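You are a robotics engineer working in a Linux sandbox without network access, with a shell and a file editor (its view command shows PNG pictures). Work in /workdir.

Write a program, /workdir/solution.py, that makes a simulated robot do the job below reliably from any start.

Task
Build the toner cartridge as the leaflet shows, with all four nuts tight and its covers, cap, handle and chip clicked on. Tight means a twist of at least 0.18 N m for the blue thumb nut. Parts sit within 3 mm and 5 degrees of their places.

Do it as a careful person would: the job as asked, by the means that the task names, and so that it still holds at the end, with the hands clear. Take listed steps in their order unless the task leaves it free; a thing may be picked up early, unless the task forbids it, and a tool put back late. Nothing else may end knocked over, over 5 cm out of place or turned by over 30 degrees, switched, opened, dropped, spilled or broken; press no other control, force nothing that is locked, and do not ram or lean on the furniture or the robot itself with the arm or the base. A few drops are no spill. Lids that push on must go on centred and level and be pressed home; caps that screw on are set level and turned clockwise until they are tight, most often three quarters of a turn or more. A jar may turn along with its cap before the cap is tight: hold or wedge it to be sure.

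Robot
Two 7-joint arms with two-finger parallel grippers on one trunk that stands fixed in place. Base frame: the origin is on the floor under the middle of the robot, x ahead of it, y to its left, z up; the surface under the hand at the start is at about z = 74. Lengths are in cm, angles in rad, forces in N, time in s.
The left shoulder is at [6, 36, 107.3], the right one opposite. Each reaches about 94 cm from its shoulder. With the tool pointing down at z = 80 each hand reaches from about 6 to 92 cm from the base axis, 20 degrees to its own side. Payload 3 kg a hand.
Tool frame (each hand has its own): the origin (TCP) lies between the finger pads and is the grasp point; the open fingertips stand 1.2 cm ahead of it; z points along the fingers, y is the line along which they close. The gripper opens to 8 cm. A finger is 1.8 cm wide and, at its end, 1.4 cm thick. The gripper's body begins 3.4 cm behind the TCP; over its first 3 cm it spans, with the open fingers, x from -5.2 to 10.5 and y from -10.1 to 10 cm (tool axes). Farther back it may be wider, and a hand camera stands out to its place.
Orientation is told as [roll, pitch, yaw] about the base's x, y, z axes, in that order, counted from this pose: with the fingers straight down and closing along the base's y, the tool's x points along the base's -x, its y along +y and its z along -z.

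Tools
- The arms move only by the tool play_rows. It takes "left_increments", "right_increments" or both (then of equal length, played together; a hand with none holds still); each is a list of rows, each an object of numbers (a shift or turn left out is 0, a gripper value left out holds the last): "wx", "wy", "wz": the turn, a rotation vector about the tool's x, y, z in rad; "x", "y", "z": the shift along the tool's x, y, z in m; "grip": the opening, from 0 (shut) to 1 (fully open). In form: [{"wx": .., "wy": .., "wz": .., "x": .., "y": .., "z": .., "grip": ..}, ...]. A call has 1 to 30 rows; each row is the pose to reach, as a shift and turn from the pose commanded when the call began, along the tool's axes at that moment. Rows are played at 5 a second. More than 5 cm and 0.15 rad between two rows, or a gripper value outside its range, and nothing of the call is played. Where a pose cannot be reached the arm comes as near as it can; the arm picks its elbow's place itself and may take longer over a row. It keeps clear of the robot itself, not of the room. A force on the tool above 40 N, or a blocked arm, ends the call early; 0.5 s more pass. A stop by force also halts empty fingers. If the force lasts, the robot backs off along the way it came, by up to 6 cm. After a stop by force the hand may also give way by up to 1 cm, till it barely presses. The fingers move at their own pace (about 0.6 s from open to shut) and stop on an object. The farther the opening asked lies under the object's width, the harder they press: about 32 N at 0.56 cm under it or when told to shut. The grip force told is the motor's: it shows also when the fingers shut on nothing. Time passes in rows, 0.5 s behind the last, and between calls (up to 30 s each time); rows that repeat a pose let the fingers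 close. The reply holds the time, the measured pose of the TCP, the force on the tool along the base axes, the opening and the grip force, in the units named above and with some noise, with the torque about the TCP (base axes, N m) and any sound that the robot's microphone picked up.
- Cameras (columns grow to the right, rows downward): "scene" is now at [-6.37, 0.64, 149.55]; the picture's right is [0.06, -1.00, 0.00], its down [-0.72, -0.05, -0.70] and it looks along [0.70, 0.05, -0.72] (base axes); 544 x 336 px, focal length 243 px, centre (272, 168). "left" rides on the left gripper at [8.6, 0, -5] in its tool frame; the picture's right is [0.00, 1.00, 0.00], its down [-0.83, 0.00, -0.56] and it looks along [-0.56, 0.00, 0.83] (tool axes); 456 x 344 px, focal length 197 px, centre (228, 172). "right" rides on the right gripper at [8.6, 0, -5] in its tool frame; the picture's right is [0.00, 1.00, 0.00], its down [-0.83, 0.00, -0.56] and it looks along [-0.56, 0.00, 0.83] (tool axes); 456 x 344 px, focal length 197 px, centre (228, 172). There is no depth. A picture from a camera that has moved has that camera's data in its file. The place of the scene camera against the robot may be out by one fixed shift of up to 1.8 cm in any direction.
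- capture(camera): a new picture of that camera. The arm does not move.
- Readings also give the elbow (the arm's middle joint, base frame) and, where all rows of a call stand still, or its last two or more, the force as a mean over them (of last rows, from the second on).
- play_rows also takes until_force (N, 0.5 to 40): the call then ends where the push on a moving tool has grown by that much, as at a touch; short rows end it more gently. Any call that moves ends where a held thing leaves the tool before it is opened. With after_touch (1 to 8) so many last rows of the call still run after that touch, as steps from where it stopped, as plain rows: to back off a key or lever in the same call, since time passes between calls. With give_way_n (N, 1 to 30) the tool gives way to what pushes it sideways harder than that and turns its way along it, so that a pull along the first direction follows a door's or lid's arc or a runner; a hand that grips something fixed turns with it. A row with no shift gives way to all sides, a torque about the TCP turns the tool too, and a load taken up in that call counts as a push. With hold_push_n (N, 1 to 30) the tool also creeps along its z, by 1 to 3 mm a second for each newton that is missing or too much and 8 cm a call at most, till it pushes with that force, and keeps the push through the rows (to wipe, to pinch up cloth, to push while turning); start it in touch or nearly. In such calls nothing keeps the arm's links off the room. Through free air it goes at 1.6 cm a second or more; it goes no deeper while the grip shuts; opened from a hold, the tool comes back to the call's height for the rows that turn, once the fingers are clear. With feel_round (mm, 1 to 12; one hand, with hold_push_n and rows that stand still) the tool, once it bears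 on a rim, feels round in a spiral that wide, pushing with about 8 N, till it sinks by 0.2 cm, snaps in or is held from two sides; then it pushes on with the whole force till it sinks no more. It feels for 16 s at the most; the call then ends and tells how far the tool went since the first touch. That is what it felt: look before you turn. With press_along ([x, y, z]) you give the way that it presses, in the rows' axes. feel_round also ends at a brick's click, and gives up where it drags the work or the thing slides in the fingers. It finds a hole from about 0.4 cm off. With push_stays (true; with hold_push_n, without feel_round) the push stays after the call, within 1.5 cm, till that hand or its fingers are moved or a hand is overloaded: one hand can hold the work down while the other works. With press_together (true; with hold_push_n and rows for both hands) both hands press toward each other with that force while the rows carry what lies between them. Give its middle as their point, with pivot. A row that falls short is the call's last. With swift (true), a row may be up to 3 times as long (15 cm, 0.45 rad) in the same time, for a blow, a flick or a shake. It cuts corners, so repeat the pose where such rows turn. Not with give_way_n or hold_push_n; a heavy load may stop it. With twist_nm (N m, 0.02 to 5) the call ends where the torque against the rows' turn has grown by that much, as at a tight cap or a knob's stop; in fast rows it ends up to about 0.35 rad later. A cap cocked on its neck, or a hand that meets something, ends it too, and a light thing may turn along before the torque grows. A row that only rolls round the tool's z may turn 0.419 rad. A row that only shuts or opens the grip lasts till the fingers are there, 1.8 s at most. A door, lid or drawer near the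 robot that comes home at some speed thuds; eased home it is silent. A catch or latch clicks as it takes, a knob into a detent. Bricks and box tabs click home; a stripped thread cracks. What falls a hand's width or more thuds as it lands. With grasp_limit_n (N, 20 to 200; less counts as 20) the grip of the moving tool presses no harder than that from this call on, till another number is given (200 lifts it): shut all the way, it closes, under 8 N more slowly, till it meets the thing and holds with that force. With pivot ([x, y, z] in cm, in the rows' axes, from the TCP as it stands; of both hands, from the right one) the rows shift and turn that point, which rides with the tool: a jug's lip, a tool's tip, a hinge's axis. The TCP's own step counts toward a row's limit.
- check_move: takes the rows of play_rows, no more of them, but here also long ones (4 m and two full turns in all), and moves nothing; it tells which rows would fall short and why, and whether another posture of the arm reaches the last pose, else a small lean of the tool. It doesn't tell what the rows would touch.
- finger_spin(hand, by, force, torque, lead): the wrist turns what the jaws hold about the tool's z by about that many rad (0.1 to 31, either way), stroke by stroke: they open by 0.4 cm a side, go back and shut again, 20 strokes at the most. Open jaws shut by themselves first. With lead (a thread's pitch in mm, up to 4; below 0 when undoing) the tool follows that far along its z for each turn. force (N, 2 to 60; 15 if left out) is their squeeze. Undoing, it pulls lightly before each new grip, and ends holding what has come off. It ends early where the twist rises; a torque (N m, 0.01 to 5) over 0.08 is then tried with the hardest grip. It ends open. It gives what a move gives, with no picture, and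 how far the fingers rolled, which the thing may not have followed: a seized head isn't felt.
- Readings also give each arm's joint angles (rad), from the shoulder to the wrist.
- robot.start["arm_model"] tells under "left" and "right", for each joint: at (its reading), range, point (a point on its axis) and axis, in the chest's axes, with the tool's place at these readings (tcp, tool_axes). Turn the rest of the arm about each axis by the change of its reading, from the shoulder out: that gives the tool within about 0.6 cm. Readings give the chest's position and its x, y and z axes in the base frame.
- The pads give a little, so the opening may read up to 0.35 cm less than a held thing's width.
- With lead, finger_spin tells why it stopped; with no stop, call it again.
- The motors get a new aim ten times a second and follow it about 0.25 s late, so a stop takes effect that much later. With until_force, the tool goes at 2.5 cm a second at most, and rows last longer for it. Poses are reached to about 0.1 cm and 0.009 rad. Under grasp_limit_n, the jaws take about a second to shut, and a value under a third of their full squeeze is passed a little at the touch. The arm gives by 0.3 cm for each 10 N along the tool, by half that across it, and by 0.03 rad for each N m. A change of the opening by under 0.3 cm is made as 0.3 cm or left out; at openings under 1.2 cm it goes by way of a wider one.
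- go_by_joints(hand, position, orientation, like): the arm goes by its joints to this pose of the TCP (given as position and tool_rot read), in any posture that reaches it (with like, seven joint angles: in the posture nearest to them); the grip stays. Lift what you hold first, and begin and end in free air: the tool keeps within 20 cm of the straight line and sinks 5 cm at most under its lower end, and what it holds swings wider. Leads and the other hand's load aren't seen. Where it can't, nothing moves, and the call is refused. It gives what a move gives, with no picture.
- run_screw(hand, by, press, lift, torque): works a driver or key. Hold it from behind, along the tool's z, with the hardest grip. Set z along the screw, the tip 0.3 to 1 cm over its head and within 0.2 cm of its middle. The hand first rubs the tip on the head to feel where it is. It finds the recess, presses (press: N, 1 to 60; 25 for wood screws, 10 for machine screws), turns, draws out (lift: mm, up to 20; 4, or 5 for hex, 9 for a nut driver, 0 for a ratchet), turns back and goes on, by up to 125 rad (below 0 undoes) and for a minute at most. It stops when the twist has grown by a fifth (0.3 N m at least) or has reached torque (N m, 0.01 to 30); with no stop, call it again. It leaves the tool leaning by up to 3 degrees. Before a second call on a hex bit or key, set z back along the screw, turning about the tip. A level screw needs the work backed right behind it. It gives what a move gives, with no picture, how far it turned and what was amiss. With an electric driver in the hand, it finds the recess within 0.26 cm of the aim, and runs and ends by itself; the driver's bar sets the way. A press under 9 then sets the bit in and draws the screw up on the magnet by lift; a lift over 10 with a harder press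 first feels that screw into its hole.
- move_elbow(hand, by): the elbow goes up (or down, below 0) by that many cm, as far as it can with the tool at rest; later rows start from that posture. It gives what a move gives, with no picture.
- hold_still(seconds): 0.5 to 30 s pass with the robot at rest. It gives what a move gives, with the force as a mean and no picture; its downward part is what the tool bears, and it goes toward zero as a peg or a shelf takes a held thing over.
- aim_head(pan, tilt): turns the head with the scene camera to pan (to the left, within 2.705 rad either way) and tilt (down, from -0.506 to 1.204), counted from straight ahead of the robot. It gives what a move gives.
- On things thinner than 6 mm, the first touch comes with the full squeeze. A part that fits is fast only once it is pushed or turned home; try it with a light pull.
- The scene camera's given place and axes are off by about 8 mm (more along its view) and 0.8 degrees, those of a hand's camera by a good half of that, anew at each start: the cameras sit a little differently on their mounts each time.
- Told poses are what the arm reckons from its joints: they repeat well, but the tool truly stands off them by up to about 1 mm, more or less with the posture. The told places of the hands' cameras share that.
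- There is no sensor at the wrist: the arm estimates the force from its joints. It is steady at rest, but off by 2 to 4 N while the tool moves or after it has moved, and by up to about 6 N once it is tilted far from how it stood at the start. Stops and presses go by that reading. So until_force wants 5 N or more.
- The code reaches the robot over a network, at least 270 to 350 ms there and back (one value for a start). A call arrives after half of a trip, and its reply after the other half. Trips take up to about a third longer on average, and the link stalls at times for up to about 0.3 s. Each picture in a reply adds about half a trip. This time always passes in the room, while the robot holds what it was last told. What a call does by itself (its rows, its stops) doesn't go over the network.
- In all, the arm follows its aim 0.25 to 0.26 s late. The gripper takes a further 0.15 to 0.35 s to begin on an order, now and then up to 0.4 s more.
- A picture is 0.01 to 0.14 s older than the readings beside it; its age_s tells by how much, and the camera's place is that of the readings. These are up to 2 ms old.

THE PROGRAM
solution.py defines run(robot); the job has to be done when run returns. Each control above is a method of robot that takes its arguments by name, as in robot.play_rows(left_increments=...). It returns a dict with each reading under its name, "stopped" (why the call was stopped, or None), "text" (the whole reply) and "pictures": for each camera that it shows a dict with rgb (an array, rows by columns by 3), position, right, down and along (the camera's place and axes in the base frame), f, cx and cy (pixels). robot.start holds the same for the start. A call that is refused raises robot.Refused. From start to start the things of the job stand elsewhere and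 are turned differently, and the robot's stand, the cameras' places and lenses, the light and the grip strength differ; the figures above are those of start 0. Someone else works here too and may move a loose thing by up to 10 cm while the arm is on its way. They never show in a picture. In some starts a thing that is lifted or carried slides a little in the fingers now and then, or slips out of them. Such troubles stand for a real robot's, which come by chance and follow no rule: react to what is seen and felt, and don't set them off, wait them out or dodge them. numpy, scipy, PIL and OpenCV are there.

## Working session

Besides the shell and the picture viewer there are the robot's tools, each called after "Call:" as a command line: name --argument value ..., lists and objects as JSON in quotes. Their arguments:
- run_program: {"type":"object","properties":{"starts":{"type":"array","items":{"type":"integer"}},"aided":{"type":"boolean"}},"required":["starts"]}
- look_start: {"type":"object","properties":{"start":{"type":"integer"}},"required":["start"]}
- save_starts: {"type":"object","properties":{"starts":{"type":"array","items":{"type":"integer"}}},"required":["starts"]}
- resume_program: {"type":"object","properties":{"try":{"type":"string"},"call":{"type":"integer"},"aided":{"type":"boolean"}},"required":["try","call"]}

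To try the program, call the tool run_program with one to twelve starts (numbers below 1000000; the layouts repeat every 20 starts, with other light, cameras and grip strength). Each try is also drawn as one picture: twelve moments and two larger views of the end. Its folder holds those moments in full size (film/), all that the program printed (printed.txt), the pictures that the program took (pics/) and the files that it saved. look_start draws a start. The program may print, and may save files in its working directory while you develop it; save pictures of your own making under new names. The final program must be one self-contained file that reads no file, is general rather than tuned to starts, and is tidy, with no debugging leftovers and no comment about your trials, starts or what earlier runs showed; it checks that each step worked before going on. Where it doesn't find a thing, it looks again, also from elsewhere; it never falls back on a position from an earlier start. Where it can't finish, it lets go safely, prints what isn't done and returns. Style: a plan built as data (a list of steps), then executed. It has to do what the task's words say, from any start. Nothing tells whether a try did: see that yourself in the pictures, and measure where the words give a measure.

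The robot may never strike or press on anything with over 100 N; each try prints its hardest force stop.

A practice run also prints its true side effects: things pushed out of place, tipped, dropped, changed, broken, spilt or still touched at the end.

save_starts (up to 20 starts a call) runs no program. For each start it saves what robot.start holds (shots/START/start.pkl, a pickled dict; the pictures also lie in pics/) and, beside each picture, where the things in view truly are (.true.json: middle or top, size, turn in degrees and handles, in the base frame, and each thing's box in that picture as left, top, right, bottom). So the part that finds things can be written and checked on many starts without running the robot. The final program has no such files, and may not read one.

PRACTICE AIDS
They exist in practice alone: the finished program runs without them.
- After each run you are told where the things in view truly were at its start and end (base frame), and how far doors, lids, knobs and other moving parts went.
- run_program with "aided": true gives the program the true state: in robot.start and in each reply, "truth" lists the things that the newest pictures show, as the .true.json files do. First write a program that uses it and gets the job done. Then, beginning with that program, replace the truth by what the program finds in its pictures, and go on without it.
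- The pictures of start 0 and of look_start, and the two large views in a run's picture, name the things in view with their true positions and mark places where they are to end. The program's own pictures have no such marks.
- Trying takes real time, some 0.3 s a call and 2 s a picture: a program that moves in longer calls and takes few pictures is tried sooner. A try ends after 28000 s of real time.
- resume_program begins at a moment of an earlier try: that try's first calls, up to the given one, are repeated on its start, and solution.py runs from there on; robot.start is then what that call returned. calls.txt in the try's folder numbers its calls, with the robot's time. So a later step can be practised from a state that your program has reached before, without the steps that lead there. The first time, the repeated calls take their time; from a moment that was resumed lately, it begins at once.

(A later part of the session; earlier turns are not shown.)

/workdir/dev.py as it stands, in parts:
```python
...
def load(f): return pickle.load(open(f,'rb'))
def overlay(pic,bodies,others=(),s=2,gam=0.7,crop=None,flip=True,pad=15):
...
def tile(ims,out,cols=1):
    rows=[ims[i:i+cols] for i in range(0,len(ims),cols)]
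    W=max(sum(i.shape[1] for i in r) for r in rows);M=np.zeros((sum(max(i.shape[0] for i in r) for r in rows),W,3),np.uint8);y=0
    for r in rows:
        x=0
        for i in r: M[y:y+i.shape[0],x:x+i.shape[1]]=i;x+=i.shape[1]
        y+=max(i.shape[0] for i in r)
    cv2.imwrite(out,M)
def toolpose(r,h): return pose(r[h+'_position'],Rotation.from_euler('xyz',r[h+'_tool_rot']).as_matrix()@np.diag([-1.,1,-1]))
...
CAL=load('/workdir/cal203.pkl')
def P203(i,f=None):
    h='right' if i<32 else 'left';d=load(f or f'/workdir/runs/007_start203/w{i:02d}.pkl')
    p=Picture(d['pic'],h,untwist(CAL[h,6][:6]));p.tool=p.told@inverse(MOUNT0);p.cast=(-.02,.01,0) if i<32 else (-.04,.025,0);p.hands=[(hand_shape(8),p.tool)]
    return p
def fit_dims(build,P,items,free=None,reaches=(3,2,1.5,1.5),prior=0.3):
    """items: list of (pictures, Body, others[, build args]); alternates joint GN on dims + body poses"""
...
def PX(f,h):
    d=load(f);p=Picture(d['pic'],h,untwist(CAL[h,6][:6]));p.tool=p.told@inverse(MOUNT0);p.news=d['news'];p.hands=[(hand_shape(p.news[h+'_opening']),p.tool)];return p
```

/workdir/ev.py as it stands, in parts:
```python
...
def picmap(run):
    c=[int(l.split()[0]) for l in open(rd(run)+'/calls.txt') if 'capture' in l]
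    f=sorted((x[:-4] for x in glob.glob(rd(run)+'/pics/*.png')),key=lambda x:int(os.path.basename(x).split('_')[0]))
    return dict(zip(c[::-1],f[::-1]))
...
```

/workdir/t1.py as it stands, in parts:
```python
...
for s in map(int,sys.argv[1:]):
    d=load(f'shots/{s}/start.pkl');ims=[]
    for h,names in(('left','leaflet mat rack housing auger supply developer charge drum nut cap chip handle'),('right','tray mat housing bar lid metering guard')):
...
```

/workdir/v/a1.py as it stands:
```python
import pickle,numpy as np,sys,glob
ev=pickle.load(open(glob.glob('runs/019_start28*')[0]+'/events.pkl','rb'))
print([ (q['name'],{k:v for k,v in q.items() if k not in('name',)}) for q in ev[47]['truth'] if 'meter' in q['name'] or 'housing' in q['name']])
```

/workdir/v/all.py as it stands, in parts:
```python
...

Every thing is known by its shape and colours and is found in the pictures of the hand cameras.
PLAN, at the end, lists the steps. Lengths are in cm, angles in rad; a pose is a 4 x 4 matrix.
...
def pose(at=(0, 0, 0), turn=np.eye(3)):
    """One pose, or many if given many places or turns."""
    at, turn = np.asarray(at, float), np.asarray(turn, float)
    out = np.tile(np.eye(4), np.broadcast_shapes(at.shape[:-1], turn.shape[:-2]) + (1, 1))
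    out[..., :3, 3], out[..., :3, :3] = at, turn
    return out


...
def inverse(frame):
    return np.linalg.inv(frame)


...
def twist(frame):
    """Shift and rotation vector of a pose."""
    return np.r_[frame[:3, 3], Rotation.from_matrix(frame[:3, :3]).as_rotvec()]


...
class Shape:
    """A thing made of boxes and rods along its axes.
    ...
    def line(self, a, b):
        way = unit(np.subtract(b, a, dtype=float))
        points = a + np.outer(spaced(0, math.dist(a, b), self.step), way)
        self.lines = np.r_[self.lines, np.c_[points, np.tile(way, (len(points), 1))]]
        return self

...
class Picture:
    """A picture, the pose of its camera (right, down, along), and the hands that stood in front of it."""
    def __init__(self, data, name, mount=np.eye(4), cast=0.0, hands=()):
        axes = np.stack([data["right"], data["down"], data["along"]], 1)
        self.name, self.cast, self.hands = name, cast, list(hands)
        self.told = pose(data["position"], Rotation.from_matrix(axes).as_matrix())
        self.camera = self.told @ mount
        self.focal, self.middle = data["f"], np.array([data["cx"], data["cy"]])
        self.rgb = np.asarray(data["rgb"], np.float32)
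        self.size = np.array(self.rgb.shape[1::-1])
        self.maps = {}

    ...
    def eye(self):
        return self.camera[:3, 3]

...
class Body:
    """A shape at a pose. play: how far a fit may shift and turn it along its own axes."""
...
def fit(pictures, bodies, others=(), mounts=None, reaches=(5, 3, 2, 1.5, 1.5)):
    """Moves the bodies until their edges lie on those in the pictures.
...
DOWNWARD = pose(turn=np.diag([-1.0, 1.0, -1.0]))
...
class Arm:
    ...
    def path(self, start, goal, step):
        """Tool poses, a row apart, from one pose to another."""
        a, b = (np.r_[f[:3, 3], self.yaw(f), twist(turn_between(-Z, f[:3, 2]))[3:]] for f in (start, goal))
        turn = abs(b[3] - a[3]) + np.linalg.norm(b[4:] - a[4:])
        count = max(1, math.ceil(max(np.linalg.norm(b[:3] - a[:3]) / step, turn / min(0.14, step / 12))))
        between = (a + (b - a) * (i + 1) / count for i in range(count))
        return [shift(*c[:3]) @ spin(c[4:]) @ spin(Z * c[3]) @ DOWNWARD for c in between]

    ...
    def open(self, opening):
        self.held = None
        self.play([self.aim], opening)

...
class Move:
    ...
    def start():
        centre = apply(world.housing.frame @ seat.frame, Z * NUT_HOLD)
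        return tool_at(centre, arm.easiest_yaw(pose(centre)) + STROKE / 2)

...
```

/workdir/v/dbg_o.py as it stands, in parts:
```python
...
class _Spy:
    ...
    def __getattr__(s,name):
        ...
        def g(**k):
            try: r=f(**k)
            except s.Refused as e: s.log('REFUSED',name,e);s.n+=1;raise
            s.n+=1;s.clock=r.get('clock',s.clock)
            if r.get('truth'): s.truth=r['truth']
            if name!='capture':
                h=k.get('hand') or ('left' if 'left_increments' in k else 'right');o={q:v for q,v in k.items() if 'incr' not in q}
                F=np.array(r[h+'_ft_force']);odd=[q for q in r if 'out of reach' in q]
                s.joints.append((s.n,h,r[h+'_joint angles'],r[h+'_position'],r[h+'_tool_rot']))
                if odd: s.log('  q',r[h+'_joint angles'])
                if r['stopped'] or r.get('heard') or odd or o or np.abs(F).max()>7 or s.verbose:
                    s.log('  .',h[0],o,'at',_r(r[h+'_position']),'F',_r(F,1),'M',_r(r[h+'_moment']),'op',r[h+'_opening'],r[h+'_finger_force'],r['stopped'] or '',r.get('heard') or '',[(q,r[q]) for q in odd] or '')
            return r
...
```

View /workdir/v/e.png

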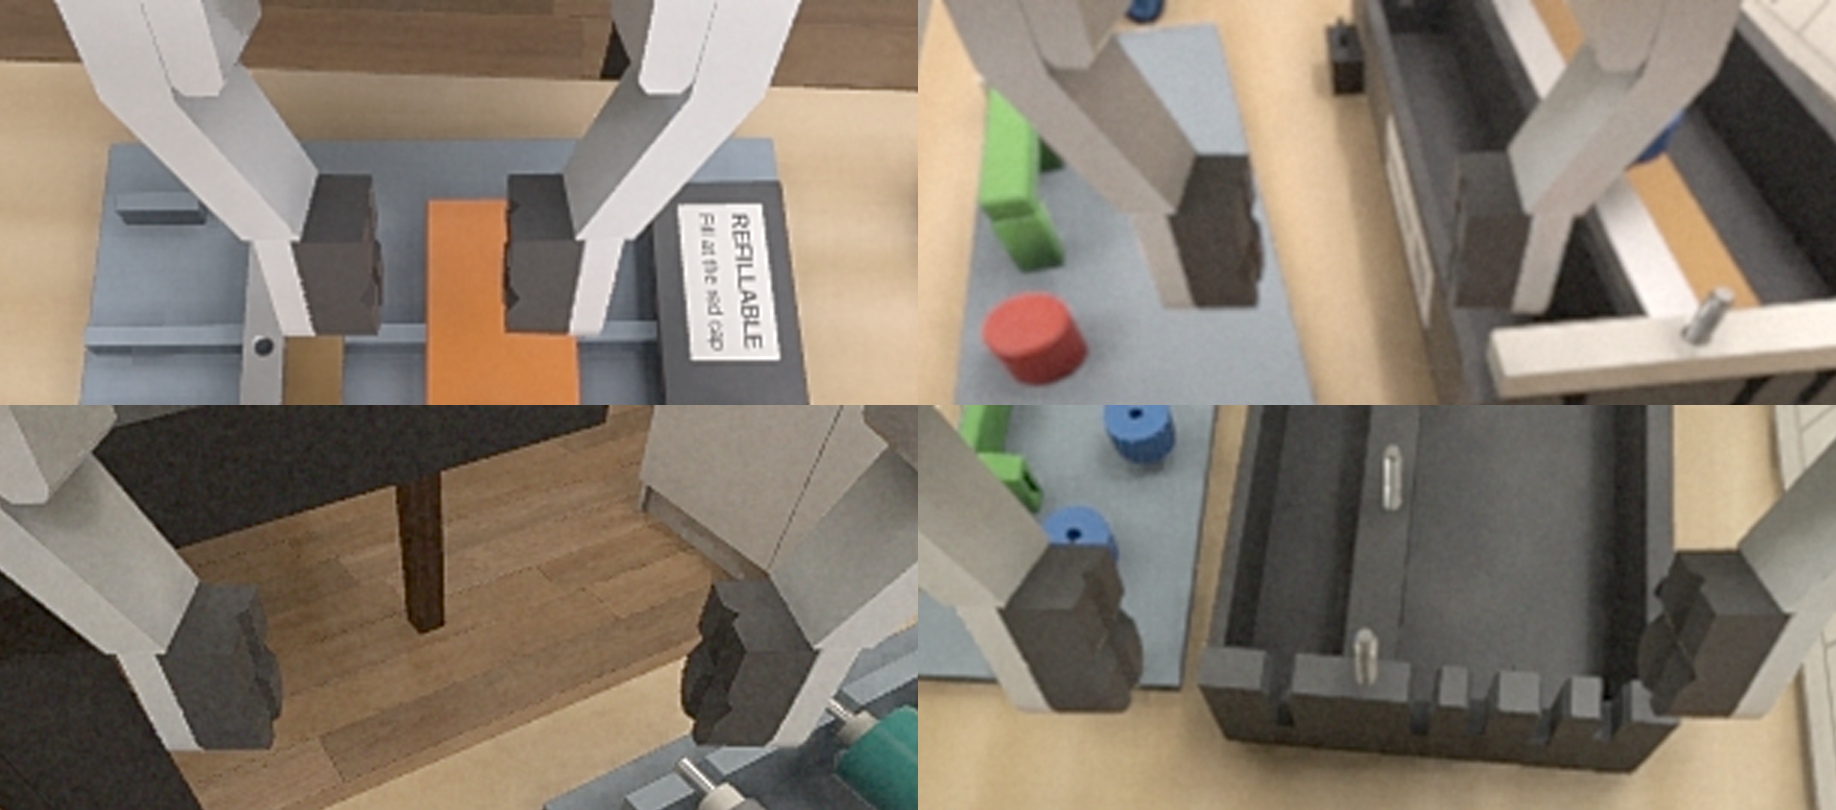

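```bash
cd /workdir && export OMP_NUM_THREADS=1 OPENBLAS_NUM_THREADS=1 && cat > v/a6.py <<'EOF'
import sys;sys.path.insert(0,'/workdir')
from ev import *
def pads(P,o=8.0):
    s=Shape('black',0.2)
    for side in(-1,1):
        y=side*(o/2+P['t']);yi=side*(o/2+.15)
        s.line((P['xn'],y,P['z0']+.15),(P['xn'],y,P['z1']-.15)).line((P['xf']+.15,y,P['z0']),(P['xn']-.15,y,P['z0']))
        s.line((P['xn'],yi,P['z1']),(P['xn'],y-side*.1,P['z1'])).line((P['xf'],yi,P['z0']),(P['xf'],y-side*.1,P['z0']))
    return s
if __name__=='__main__':
  for rng in (range(0,32,2),range(32,64,2)):
    items=[]
    for i in rng:
        try: p=P203(i)
        except Exception as e: continue
        p.hands=[];items.append(([p],Body(None,p.tool,(1e-4,)*6),[]))
    P=fit_dims(pads,dict(t=.88,xn=.9,xf=-.9,z0=-.65,z1=1.05),items,reaches=(5,3,2,1.5))
  tile([overlay(it[0][0],[it[1]],s=3,crop=(80,200,380,300)) for it in items[:4]],'v/e.png',2)
  print(CAL)
EOF
python3 v/a6.py
```

```text
t=0.802 xn=1.070(±0.04) xf=-0.824(±0.05) z0=-0.543 z1=0.841(±0.03) | med 0.079
t=0.741(±0.09) xn=1.127(±0.12) xf=-1.123(±0.17) z0=-0.551(±0.08) z1=0.814(±0.10) | med 0.114
{('right', 6): array([-0.431,  0.189,  0.124,  0.002, -0.002, -0.01 ,  0.   ,  0.   ,  0.   ,  0.   ]), ('right', 7): array([-0.431,  0.189,  0.125,  0.002, -0.002, -0.01 , -0.   ,  0.   ,  0.   ,  0.   ]), ('right', 8): array([-0.43 ,  0.19 ,  0.124,  0.002, -0.002, -0.01 , -0.   , -0.   ,  0.   ,  0.   ]), ('right', 10): array([-0.424,  0.192,  0.125,  0.002, -0.002, -0.01 , -0.   ,  0.   ,  0.147,  0.032]), ('left', 6): array([-0.069,  0.407,  0.725, -0.003, -0.001, -0.008,  0.   ,  0.   ,  0.   ,  0.   ]), ('left', 7): array([-0.069,  0.414,  0.758, -0.002, -0.001, -0.008, -0.002,  0.   ,  0.   ,  0.   ]), ('left', 8): array([-0.07 ,  0.416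,  0.722, -0.002, -0.001, -0.008, -0.001, -0.002,  0.   ,  0.   ]), ('left', 10): array([-0.076,  0.412,  0.716, -0.002, -0.001, -0.008, -0.001, -0.002, -0.125, -0.049])}
```

View /workdir/v/e.png

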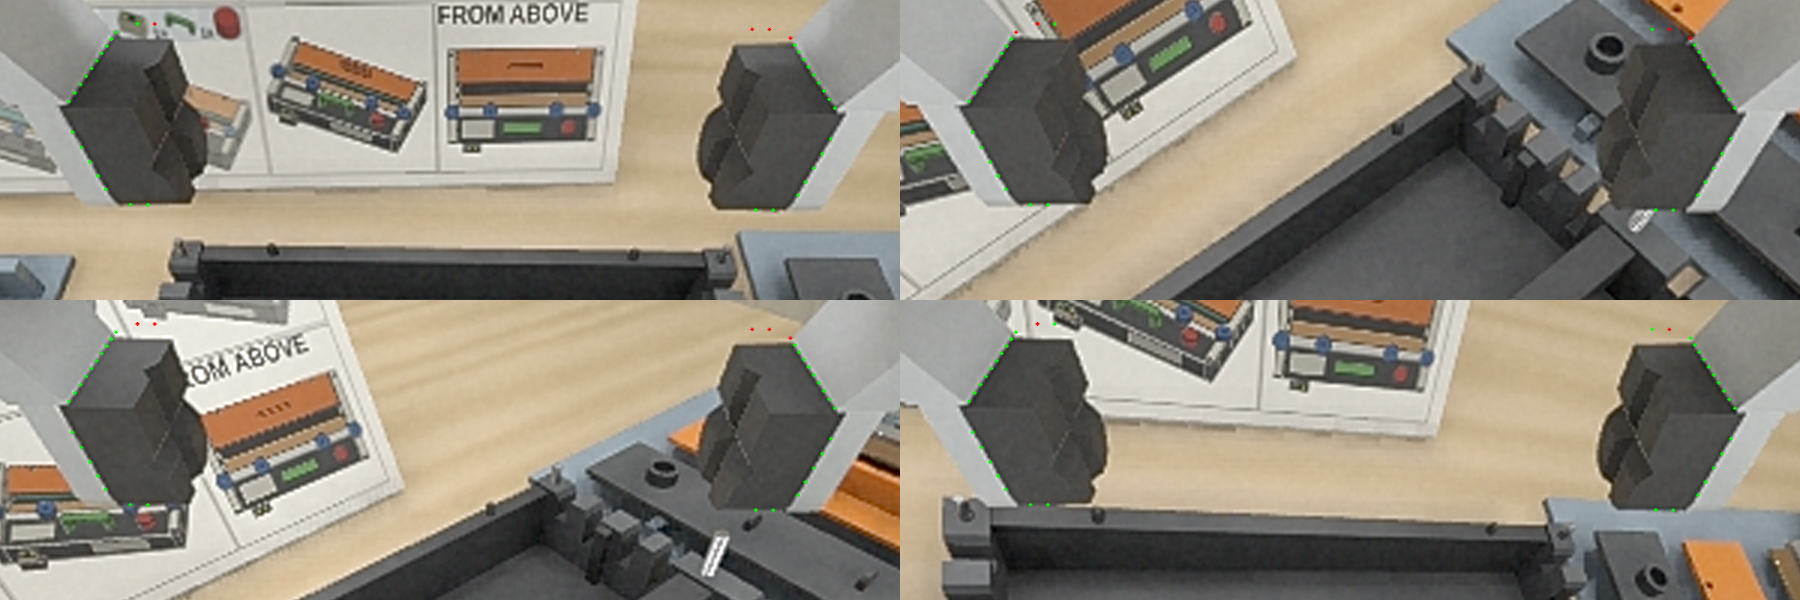

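```bash
cd /workdir && export OMP_NUM_THREADS=1 OPENBLAS_NUM_THREADS=1 && cat > v/a7.py <<'EOF'
import sys;sys.path.insert(0,'/workdir');sys.path.insert(0,'/workdir/v')
from a6 import *
for rng in (range(0,32,2),range(32,64,2)):
    items=[]
    for i in rng:
        try: p=P203(i)
        except Exception as e: continue
        p.hands=[];items.append(([p],Body(None,p.tool,(1e-4,)*6),[]))
    P=fit_dims(pads,dict(t=.88,xn=.88,xf=-.88,z0=-.55,z1=1.0),items,free=['t','z0','z1'],reaches=(5,3,2,1.5))
    if rng[0]==0: PP=P
S=pads(PP)
for d in sorted(glob.glob('runs/01[89]*')):
    st=load(d+'/states.pkl')[1]['snap'];pm=picmap(d);out=''
    for k,h in enumerate(('left','right')):
        fs=[f for c,f in sorted(pm.items())[:6] if h in f];ps=[]
        J={n:(p,r) for n,hh,q,p,r in load(d+'/joints.pkl')} if os.path.exists(d+'/joints.pkl') else None
        if not J: continue
        for c,f in sorted(pm.items())[:6]:
            if h not in f: continue
            dd=json.load(open(f+'.json'));dd['rgb']=np.array(Image.open(f+'.png').convert('RGB'))
            p=Picture(dd,h,st['arms'][k]['mount']);pos,rot=J[c-1]
            tool=pose(pos,Rotation.from_euler('xyz',rot).as_matrix())@DOWNWARD
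            p.camera=inverse(tool)@p.camera;ps.append(p);told=inverse(tool)@p.told
        b=Body(S,np.eye(4),(.5,.5,.5,1e-4,1e-4,1e-4));fit(ps,[b],reaches=(7,5,3,2,1.5))
        out+=f" {h} {b.frame[:3,3].round(2)} m{b.match:.2f} cam{ps[0].camera[:3,3].round(2)} told{told[:3,3].round(2)}"
    print(d[5:],out)
EOF
python3 v/a7.py
```

```text
t=0.926 z0=-0.433 z1=0.992 | med 0.185
t=0.914 z0=-0.403 z1=1.012 | med 0.108
018_start21 
018_start24 
018_start243 
018_start26 
019_start21  left [ 0.01 -0.07 -0.09] m0.53 cam[ 8.87 -0.25 -5.15] told[ 8.6   0.06 -5.06] right [-0.11 -0.05 -0.03] m0.56 cam[ 8.06  0.07 -4.38] told[ 8.61  0.02 -5.04]
019_start243  left [ 0.   -0.09 -0.03] m0.63 cam[ 8.95  0.17 -5.08] told[ 8.59 -0.01 -5.09] right [ 0.04 -0.11 -0.02] m0.74 cam[ 8.48  0.43 -4.63] told[ 8.63 -0.01 -5.  ]
019_start25  left [ 0.05  0.04 -0.09] m0.59 cam[ 8.16  0.06 -4.76] told[ 8.68  0.05 -5.08] right [-0.04  0.01 -0.11] m0.62 cam[ 8.82 -0.31 -4.99] told[ 8.59  0.02 -5.04]
019_start27  left [-0.04  0.03 -0.09] m0.49 cam[ 9.26 -0.18 -5.16] told[ 8.63  0.07 -5.08] right [ 0.   -0.07 -0.  ] m0.70 cam[ 7.85  0.35 -4.79] told[ 8.63  0.02 -5.01]
019_start28  left [-0.11  0.06 -0.16] m0.43 cam[ 8.42  0.09 -5.87] told[ 8.68  0.04 -5.02] right [-0.04  0.05 -0.05] m0.54 cam[ 8.23 -0.21 -5.  ] told[ 8.63  0.01 -5.01]
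019_start29  left [ 0.07  0.19 -0.2 ] m0.44 cam[ 8.84 -0.07 -5.05] told[ 8.69  0.06 -5.05] right [ 0.08  0.07 -0.14] m0.54 cam[ 8.52 -0.6  -5.24] told[ 8.61  0.01 -5.03]
```

```bash
cd /workdir && export OMP_NUM_THREADS=1 OPENBLAS_NUM_THREADS=1 && cat > v/a8.py <<'EOF'
import sys;sys.path.insert(0,'/workdir');sys.path.insert(0,'/workdir/v')
from a6 import *
for s in (0,1,2,23,203):
    d=load(f'shots/{s}/start.pkl')
    for h in ('left','right'):
        p=Picture(d['pictures'][h],h);print(s,h,twist(inverse(MOUNT0)@inverse(toolpose(d,h))@p.told).round(3),p.focal,end=' | ')
    print()
L=[]
for f in sorted(glob.glob('runs/0*_start203/*.pkl')):
    try:
        d=load(f);pic=d['pic'];n=d['news']
    except Exception: continue
    h=min(('left','right'),key=lambda h:np.linalg.norm(np.subtract(n[h+'_position'],pic['position'])))
    L.append((f,h,n[h+'_opening']))
import collections;print(collections.Counter((h,round(o,1)) for f,h,o in L))
for h in('left','right'):
    items=[]
    for f,hh,o in L:
        if hh==h:
            p=PX(f,h);p.hands=[];items.append(([p],Body(None,p.tool,(1e-4,)*6),[],o))
    items=items[::max(1,len(items)//30)]
    P=fit_dims(pads,dict(t=.92,xn=.88,xf=-.6,z0=-.42,z1=1.0),items,reaches=(3,3,2,1.5))
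tile([overlay(it[0][0],[it[1]],s=3,crop=(80,200,380,300)) for it in items[::5][:6]],'v/e.png',2)
EOF
python3 v/a8.py
```

```text
0 left [-0.04   0.056 -0.083 -0.002 -0.001 -0.002] 196.6 | 0 right [ 0.01   0.    -0.036 -0.001 -0.001 -0.001] 196.6 | 
1 left [-0.053  0.001 -0.108 -0.002  0.    -0.   ] 196.6 | 1 right [-0.03  -0.019 -0.025 -0.001 -0.    -0.001] 196.6 | 
2 left [ 0.03   0.088 -0.077  0.001 -0.     0.001] 196.6 | 2 right [ 0.007 -0.001 -0.016 -0.    -0.001  0.002] 196.6 | 
23 left [ 0.049  0.031 -0.099  0.001 -0.    -0.   ] 196.6 | 23 right [ 0.01   0.003 -0.022  0.001  0.001  0.   ] 196.6 | 
203 left [ 0.06   0.039 -0.058 -0.    -0.001  0.001] 196.6 | 203 right [-0.01  -0.014 -0.033  0.    -0.    -0.   ] 196.6 | 
Counter({('right', 2.5): 15, ('right', 1.3): 11, ('left', 8.0): 5, ('left', 1.9): 3, ('right', 6.4): 3, ('right', 4.0): 3, ('right', 0.5): 3, ('left', 2.0): 2, ('left', 1.2): 2, ('left', 2.3): 2, ('left', 7.9): 2, ('left', 1.5): 2, ('right', 7.4): 2, ('right', 3.9): 2, ('left', 4.6): 1, ('left', 2.7): 1, ('left', 3.8): 1, ('left', 4.5): 1, ('left', 2.6): 1, ('left', 4.9): 1, ('left', 3.3): 1, ('left', 4.1): 1, ('left', 2.2): 1, ('left', 1.3): 1, ('left', 3.0): 1})
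t=0.801 xn=1.181 xf=-0.823 z0=-0.502 z1=0.776 | med 0.185
t=0.926 xn=0.900 xf=-0.717(±0.04) z0=-0.305 z1=0.969 | med 0.398
```

View /workdir/v/e.png

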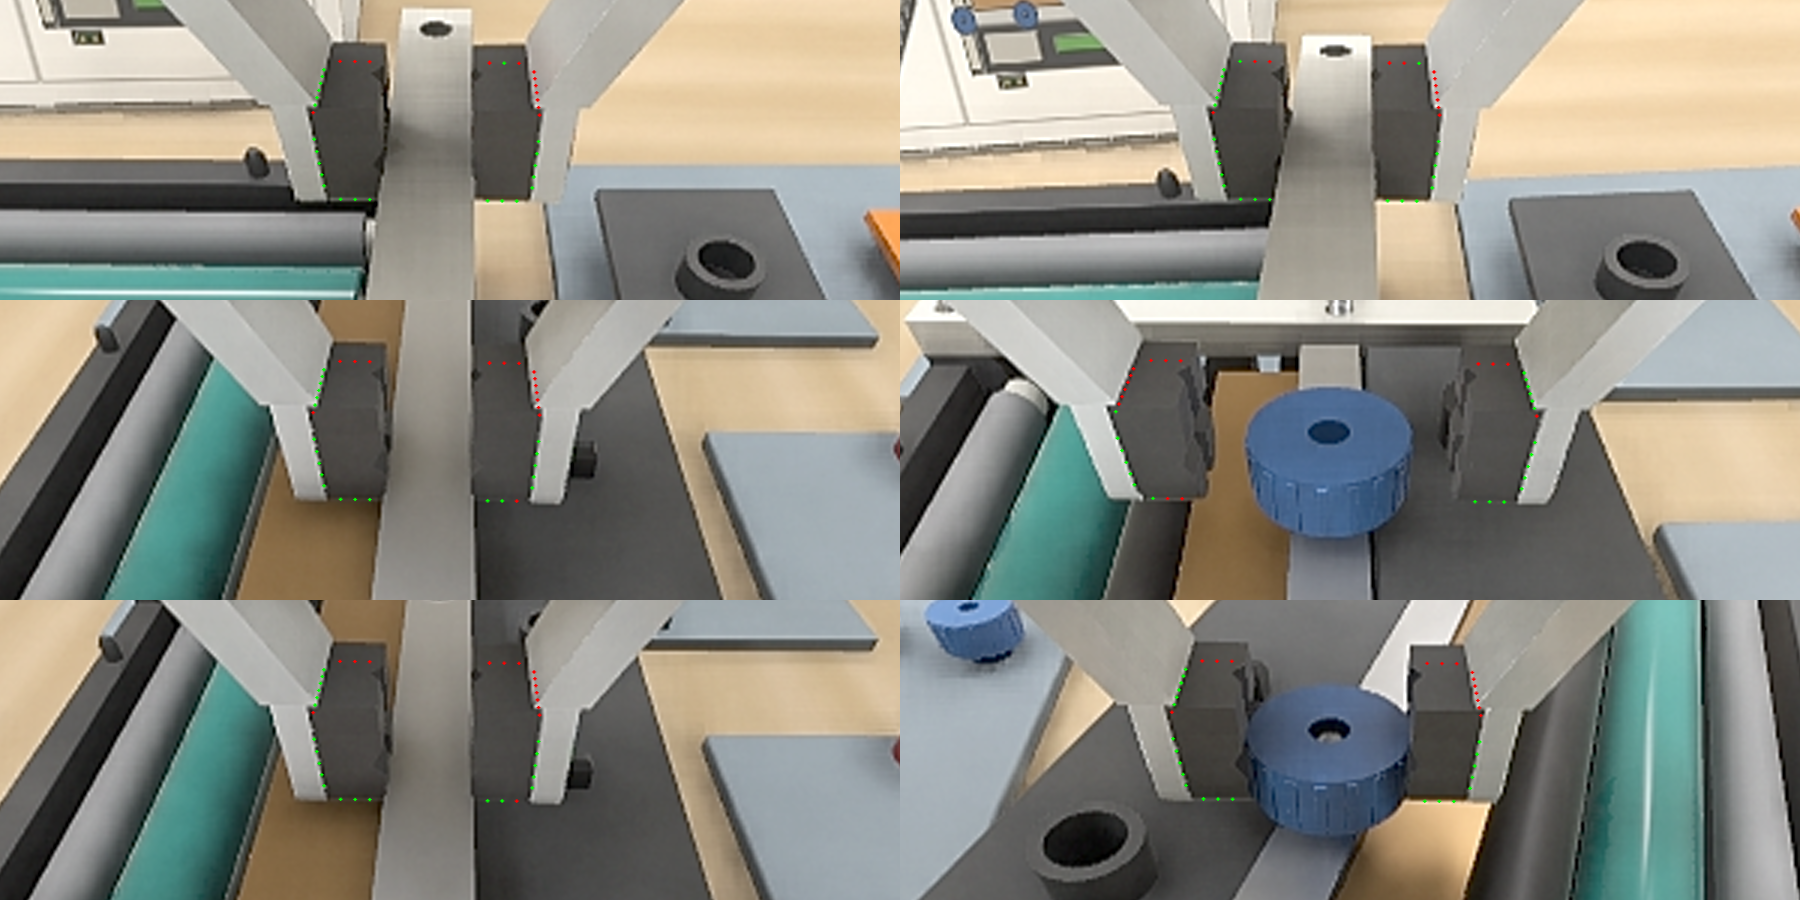

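```bash
cd /workdir && export OMP_NUM_THREADS=1 OPENBLAS_NUM_THREADS=1 && cat > v/a9.py <<'EOF'
import sys;sys.path.insert(0,'/workdir');sys.path.insert(0,'/workdir/v')
from a6 import *
d='runs/019_start28';pm=picmap(d);J={n:(hh,p,r) for n,hh,q,p,r in load(d+'/joints.pkl')}
k=0
for c,f in sorted(pm.items()):
    if c-1 not in J or J[c-1][0] not in f: continue
    k+=1
    if k%7: continue
    dd=json.load(open(f+'.json'));dd['rgb']=np.zeros((2,2,3));h,pos,rot=J[c-1]
    p=Picture(dd,h);tool=pose(pos,Rotation.from_euler('xyz',rot).as_matrix())@DOWNWARD
    print(c,h,twist(inverse(tool)@p.told@inverse(MOUNT0)).round(3),np.round(pos),np.round(rot,1),dd.get('age_s'))
print(dd.keys())
f=sorted(glob.glob('runs/015_start203/*.pkl'))
for x in f[:6]:
    q=load(x)
    if 'pic' in q:
        n=q['news'];h=min(('left','right'),key=lambda h:np.linalg.norm(np.subtract(n[h+'_position'],q['pic']['position'])))
        print(h,twist(inverse(toolpose(n,h))@Picture(q['pic'],h).told@inverse(MOUNT0)).round(3))
EOF
python3 v/a9.py; grep -n "capture" xlib.py lib0.py | head
```

```text
15 left [ 0.131  0.014 -0.049  0.     0.003 -0.001] [73.  8. 89.] [ 0.   0.4 -1.5] 0.044
56 left [-0.001  0.082 -0.146 -0.002 -0.001  0.002] [79. 24. 84.] [-0. -0.  0.] 0.043
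79 left [ 0.017  0.067 -0.09  -0.002 -0.     0.001] [79. 24. 82.] [ 0. -0.  0.] 0.047
100 left [ 0.035  0.081 -0.066 -0.001  0.001 -0.001] [74. 19. 91.] [0.  0.4 0. ] 0.034
120 right [ 0.007 -0.005  0.013 -0.003 -0.    -0.   ] [80. -3. 80.] [ 0.  -0.2  0. ] 0.045
142 right [ 0.019 -0.012 -0.042  0.001 -0.002  0.   ] [74. 10. 82.] [ 0.  -0.3  1.6] 0.036
159 right [ 0.013 -0.009 -0.058  0.003 -0.002  0.   ] [74. 10. 81.] [-0.  -0.3  1.6] 0.045
187 right [ 0.007 -0.007 -0.021  0.004 -0.003  0.009] [73. 10. 84.] [-0.  -0.3  1.6] 0.034
209 right [ 0.026 -0.024 -0.028  0.001 -0.003  0.002] [74. 10. 81.] [ 0.  -0.3  1.6] 0.03
232 right [ 0.04  -0.05  -0.033  0.002  0.     0.002] [ 68. -36.  88.] [ 0.   0.4 -3.1] 0.031
253 right [-0.002 -0.019 -0.084  0.001 -0.003  0.   ] [74. 10. 83.] [ 0.  -0.3  1.6] 0.036
277 right [ 0.017  0.002 -0.015  0.003  0.     0.002] [ 67. -25.  88.] [ 0.   0.4 -3.1] 0.027
296 left [ 0.109  0.008 -0.031 -0.001  0.002 -0.   ] [73.  8. 92.] [ 0.   0.4 -1.2] 0.043
316 left [ 0.062  0.016 -0.074  0.     0.002  0.001] [58.  4. 84.] [ 0.   0.1 -1.2] 0.03
338 left [ 0.062  0.05  -0.076 -0.003  0.003  0.001] [74.  4. 82.] [-0.  -0.  -1.1] 0.037
358 left [ 0.063 -0.023 -0.076 -0.002  0.002  0.001] [74. -3. 84.] [-0.  -0.  -1.3] 0.021
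379 left [ 0.078  0.05  -0.089 -0.     0.001  0.   ] [73. 16. 84.] [-0.   0.  -1.1] 0.022
399 left [ 0.061  0.048 -0.062  0.     0.002  0.   ] [69. 13. 88.] [ 0.   0.1 -1.1] 0.025
418 left [ 0.071  0.067 -0.071 -0.002  0.002  0.001] [73. 24. 82.] [ 0.  0. -1.] 0.018
440 right [ 0.041 -0.057  0.002  0.001  0.003  0.001] [73.  4. 84.] [-0.   0.  -2.5] 0.029
488 right [ 0.01  -0.007  0.017  0.002  0.002  0.002] [73. -3. 85.] [ 0.  -0.  -2.6] 0.043
558 left [-0.055  0.    -0.101  0.    -0.002  0.003] [73. 17. 84.] [-0.  -0.   1.4] 0.045
636 left [-0.042  0.044 -0.081 -0.001 -0.003  0.   ] [70. 13. 95.] [-0.   0.   0.5] 0.05
dict_keys(['position', 'right', 'down', 'along', 'f', 'cx', 'cy', 'age_s', 'rgb'])
right [ 0.006 -0.018 -0.034  0.     0.     0.001]
right [ 0.01  -0.021 -0.033  0.002 -0.002 -0.001]
right [ 0.006 -0.002 -0.02   0.001  0.001  0.001]
right [ 0.004  0.025 -0.081 -0.002 -0.001  0.   ]
right [ 0.026  0.009 -0.033  0.001  0.001  0.001]
right [-0.012 -0.009  0.007  0.    -0.001  0.   ]
xlib.py:15:        d=s.robot.capture(camera=a.name)['pictures'][a.name]
lib0.py:33:        r=s.r.capture(camera=cam)
```

```bash
cd /workdir && export OMP_NUM_THREADS=1 OPENBLAS_NUM_THREADS=1 && cat > v/a10.py <<'EOF'
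import sys;sys.path.insert(0,'/workdir');sys.path.insert(0,'/workdir/v')
from a6 import *
d=load('shots/23/start.pkl');print({k:d[k] for k in d if k.startswith(('left_pos','left_tool'))},{k:v for k,v in d['pictures']['left'].items() if k!='rgb'})
J=load('runs/019_start28/joints.pkl');print(J[100:103])
for h in('left','right'):
  E=[]
  for f in sorted(glob.glob('shots/*/start.pkl')):
    d=load(f);p=Picture(d['pictures'][h],h);t=toolpose(d,h);c=p.told@inverse(MOUNT0)
    E.append(np.r_[c[:3,3]-t[:3,3],twist(inverse(t)@c)[3:], np.array(d['chest position'])+d['arm_model'][h]['tcp']-t[:3,3]])
  E=np.array(E);print(h,E.mean(0).round(4),E.std(0).round(4));print(E[:6])
# pairs of reading and picture of the same reply
for f in sorted(glob.glob('runs/007_start203/w*.pkl'))[::5]:
    q=load(f);print(list(q.keys()));break
EOF
python3 v/a10.py; sed -n 28,40p lib0.py
```

```text
{'left_position': [56.62, 29.58, 108.92], 'left_tool_rot': [0.002, 0.0, 0.001]} {'position': array([ 47.99,  29.61, 114.02]), 'right': array([-0.001,  1.   ,  0.002]), 'down': array([0.827, 0.   , 0.562]), 'along': array([ 0.562,  0.002, -0.827]), 'f': 196.6, 'cx': 228.0, 'cy': 172.0, 'age_s': 0.018}
[(146, 'right', [0.456, 1.166, 0.192, 0.89, 0.108, 0.953, -1.143], [73.68, 10.24, 83.46], [-0.002, -0.3, 1.607]), (148, 'right', [0.459, 1.211, 0.192, 0.857, 0.105, 0.941, -1.147], [73.69, 10.36, 81.45], [-0.002, -0.3, 1.607]), (150, 'right', [0.461, 1.222, 0.192, 0.843, 0.105, 0.944, -1.145], [73.74, 10.35, 81.2], [0.0, -0.301, 1.604])]
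left [-0.014  0.01   0.076 -0.     0.     0.     0.008 -0.015  0.001] [0.075 0.046 0.06  0.001 0.001 0.001 0.018 0.02  0.018]
[[ 0.009 -0.044  0.116  0.002 -0.002 -0.001  0.     0.     0.   ]
 [-0.048 -0.052  0.111  0.    -0.002 -0.     0.01  -0.03   0.03 ]
 [-0.082  0.073  0.077 -0.002  0.     0.002  0.    -0.01   0.01 ]
 [ 0.026  0.08   0.124 -0.002  0.001  0.001  0.01  -0.01   0.02 ]
 [ 0.006  0.047  0.074  0.001  0.001 -0.003 -0.03  -0.01   0.   ]
 [ 0.     0.076  0.111 -0.001 -0.     0.002  0.03  -0.02   0.03 ]]
right [-0.031 -0.001  0.016  0.     0.     0.    -0.009 -0.017 -0.   ] [0.053 0.019 0.04  0.001 0.001 0.001 0.015 0.016 0.014]
[[-0.017  0.002  0.035  0.002 -0.001 -0.    -0.01  -0.01  -0.02 ]
 [-0.023 -0.026  0.022  0.001 -0.001 -0.001 -0.01  -0.04   0.02 ]
 [-0.033  0.009  0.046 -0.002  0.     0.003 -0.01  -0.02   0.02 ]
 [-0.001  0.019  0.009 -0.002  0.    -0.    -0.01  -0.01   0.   ]
 [-0.018  0.031 -0.012  0.002  0.001 -0.002 -0.02   0.01  -0.01 ]
 [-0.008 -0.017  0.023 -0.001 -0.     0.001  0.02  -0.04   0.01 ]]
['pic', 'truth', 'r']
            if len(rows)<=30 or s.last['stopped']: break
        p1,R1=s.pose(h)
        print(h,'at',p1,np.round(R2rpy(R1),3),'err',np.round(p1-p,2),'F',s.last[h+'_ft_force'],'q',s.last[h+'_joint angles'],'pics',list(s.last.get('pictures',{})))
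        return s.last
    def snap(s,cam,name):
        r=s.r.capture(camera=cam)
        pic=r['pictures'][cam]
        pickle.dump({'pic':pic,'truth':r.get('truth'),'r':{k:v for k,v in r.items() if k not in('pictures','truth')}},open(f'{name}.pkl','wb'))
        cv2.imwrite(f'{name}.png',pic['rgb'][::-1,::-1,::-1] if cam!='scene' else pic['rgb'][:,:,::-1])
        return pic
    def look(s,h,campos,rpy,name,**kw):
        R=rpy2R(rpy)
        s.move(h,np.array(campos)-R@CAM,R,**kw)
```

```bash
cd /workdir && export OMP_NUM_THREADS=1 OPENBLAS_NUM_THREADS=1 && cat > v/a8.py <<'EOF'
import sys;sys.path.insert(0,'/workdir');sys.path.insert(0,'/workdir/v')
from ev import *
def pads(P,o=8.0):
    s=Shape('black',0.2)
    for side in(-1,1):
        A,B,C=(np.array([x,side*(o/2+t),z]) for x,t,z in((P['xn'],P['t2'],P['z1']),(P['xn'],P['t1'],P['z0']),(P['xf'],P['t3'],P['z2'])))
        mix=lambda a,b:(a+.1*(b-a),a+.9*(b-a))
        s.line(*mix(A,B)).line(*mix(B,C)).line(*mix(A,A-side*.75*Y)).line(*mix(C,C-side*.75*Y))
    return s
if __name__=='__main__':
  L=[]
  for f in sorted(glob.glob('runs/0*_start203/*.pkl')):
    try:
        d=load(f);pic=d['pic'];n=d['news']
    except Exception: continue
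    h=min(('left','right'),key=lambda h:np.linalg.norm(np.subtract(n[h+'_position'],pic['position'])))
    L.append((f,h,n[h+'_opening']))
  for h in('left','right'):
    items=[]
    for f,hh,o in L:
        if hh==h:
            p=PX(f,h);p.hands=[];items.append(([p],Body(None,p.tool,(1e-4,)*6),[],o))
    items=items[::max(1,len(items)//30)]
    for i in (range(0,32,4) if h=='right' else range(32,64,4)):
        try: p=P203(i);p.hands=[];items.append(([p],Body(None,p.tool,(1e-4,)*6),[],8.0))
        except Exception: pass
    P=fit_dims(pads,dict(t1=.92,t2=.9,t3=.85,xn=.88,xf=-.8,z0=-.45,z1=1.0,z2=-.6),items,reaches=(3,3,2,1.5))
  tile([overlay(it[0][0],[it[1]],s=3,crop=(80,200,380,300)) for it in items[::-5][:4]],'v/e.png',2)
EOF
python3 v/a8.py
```

```text
t1=0.936 t2=0.931 t3=0.727 xn=0.861 xf=-0.682(±0.03) z0=-0.382 z1=1.035 z2=-0.569 | med 0.154
t1=0.932 t2=0.929 t3=0.734 xn=0.885 xf=-0.576(±0.04) z0=-0.315 z1=0.984 z2=-0.657 | med 0.159
```

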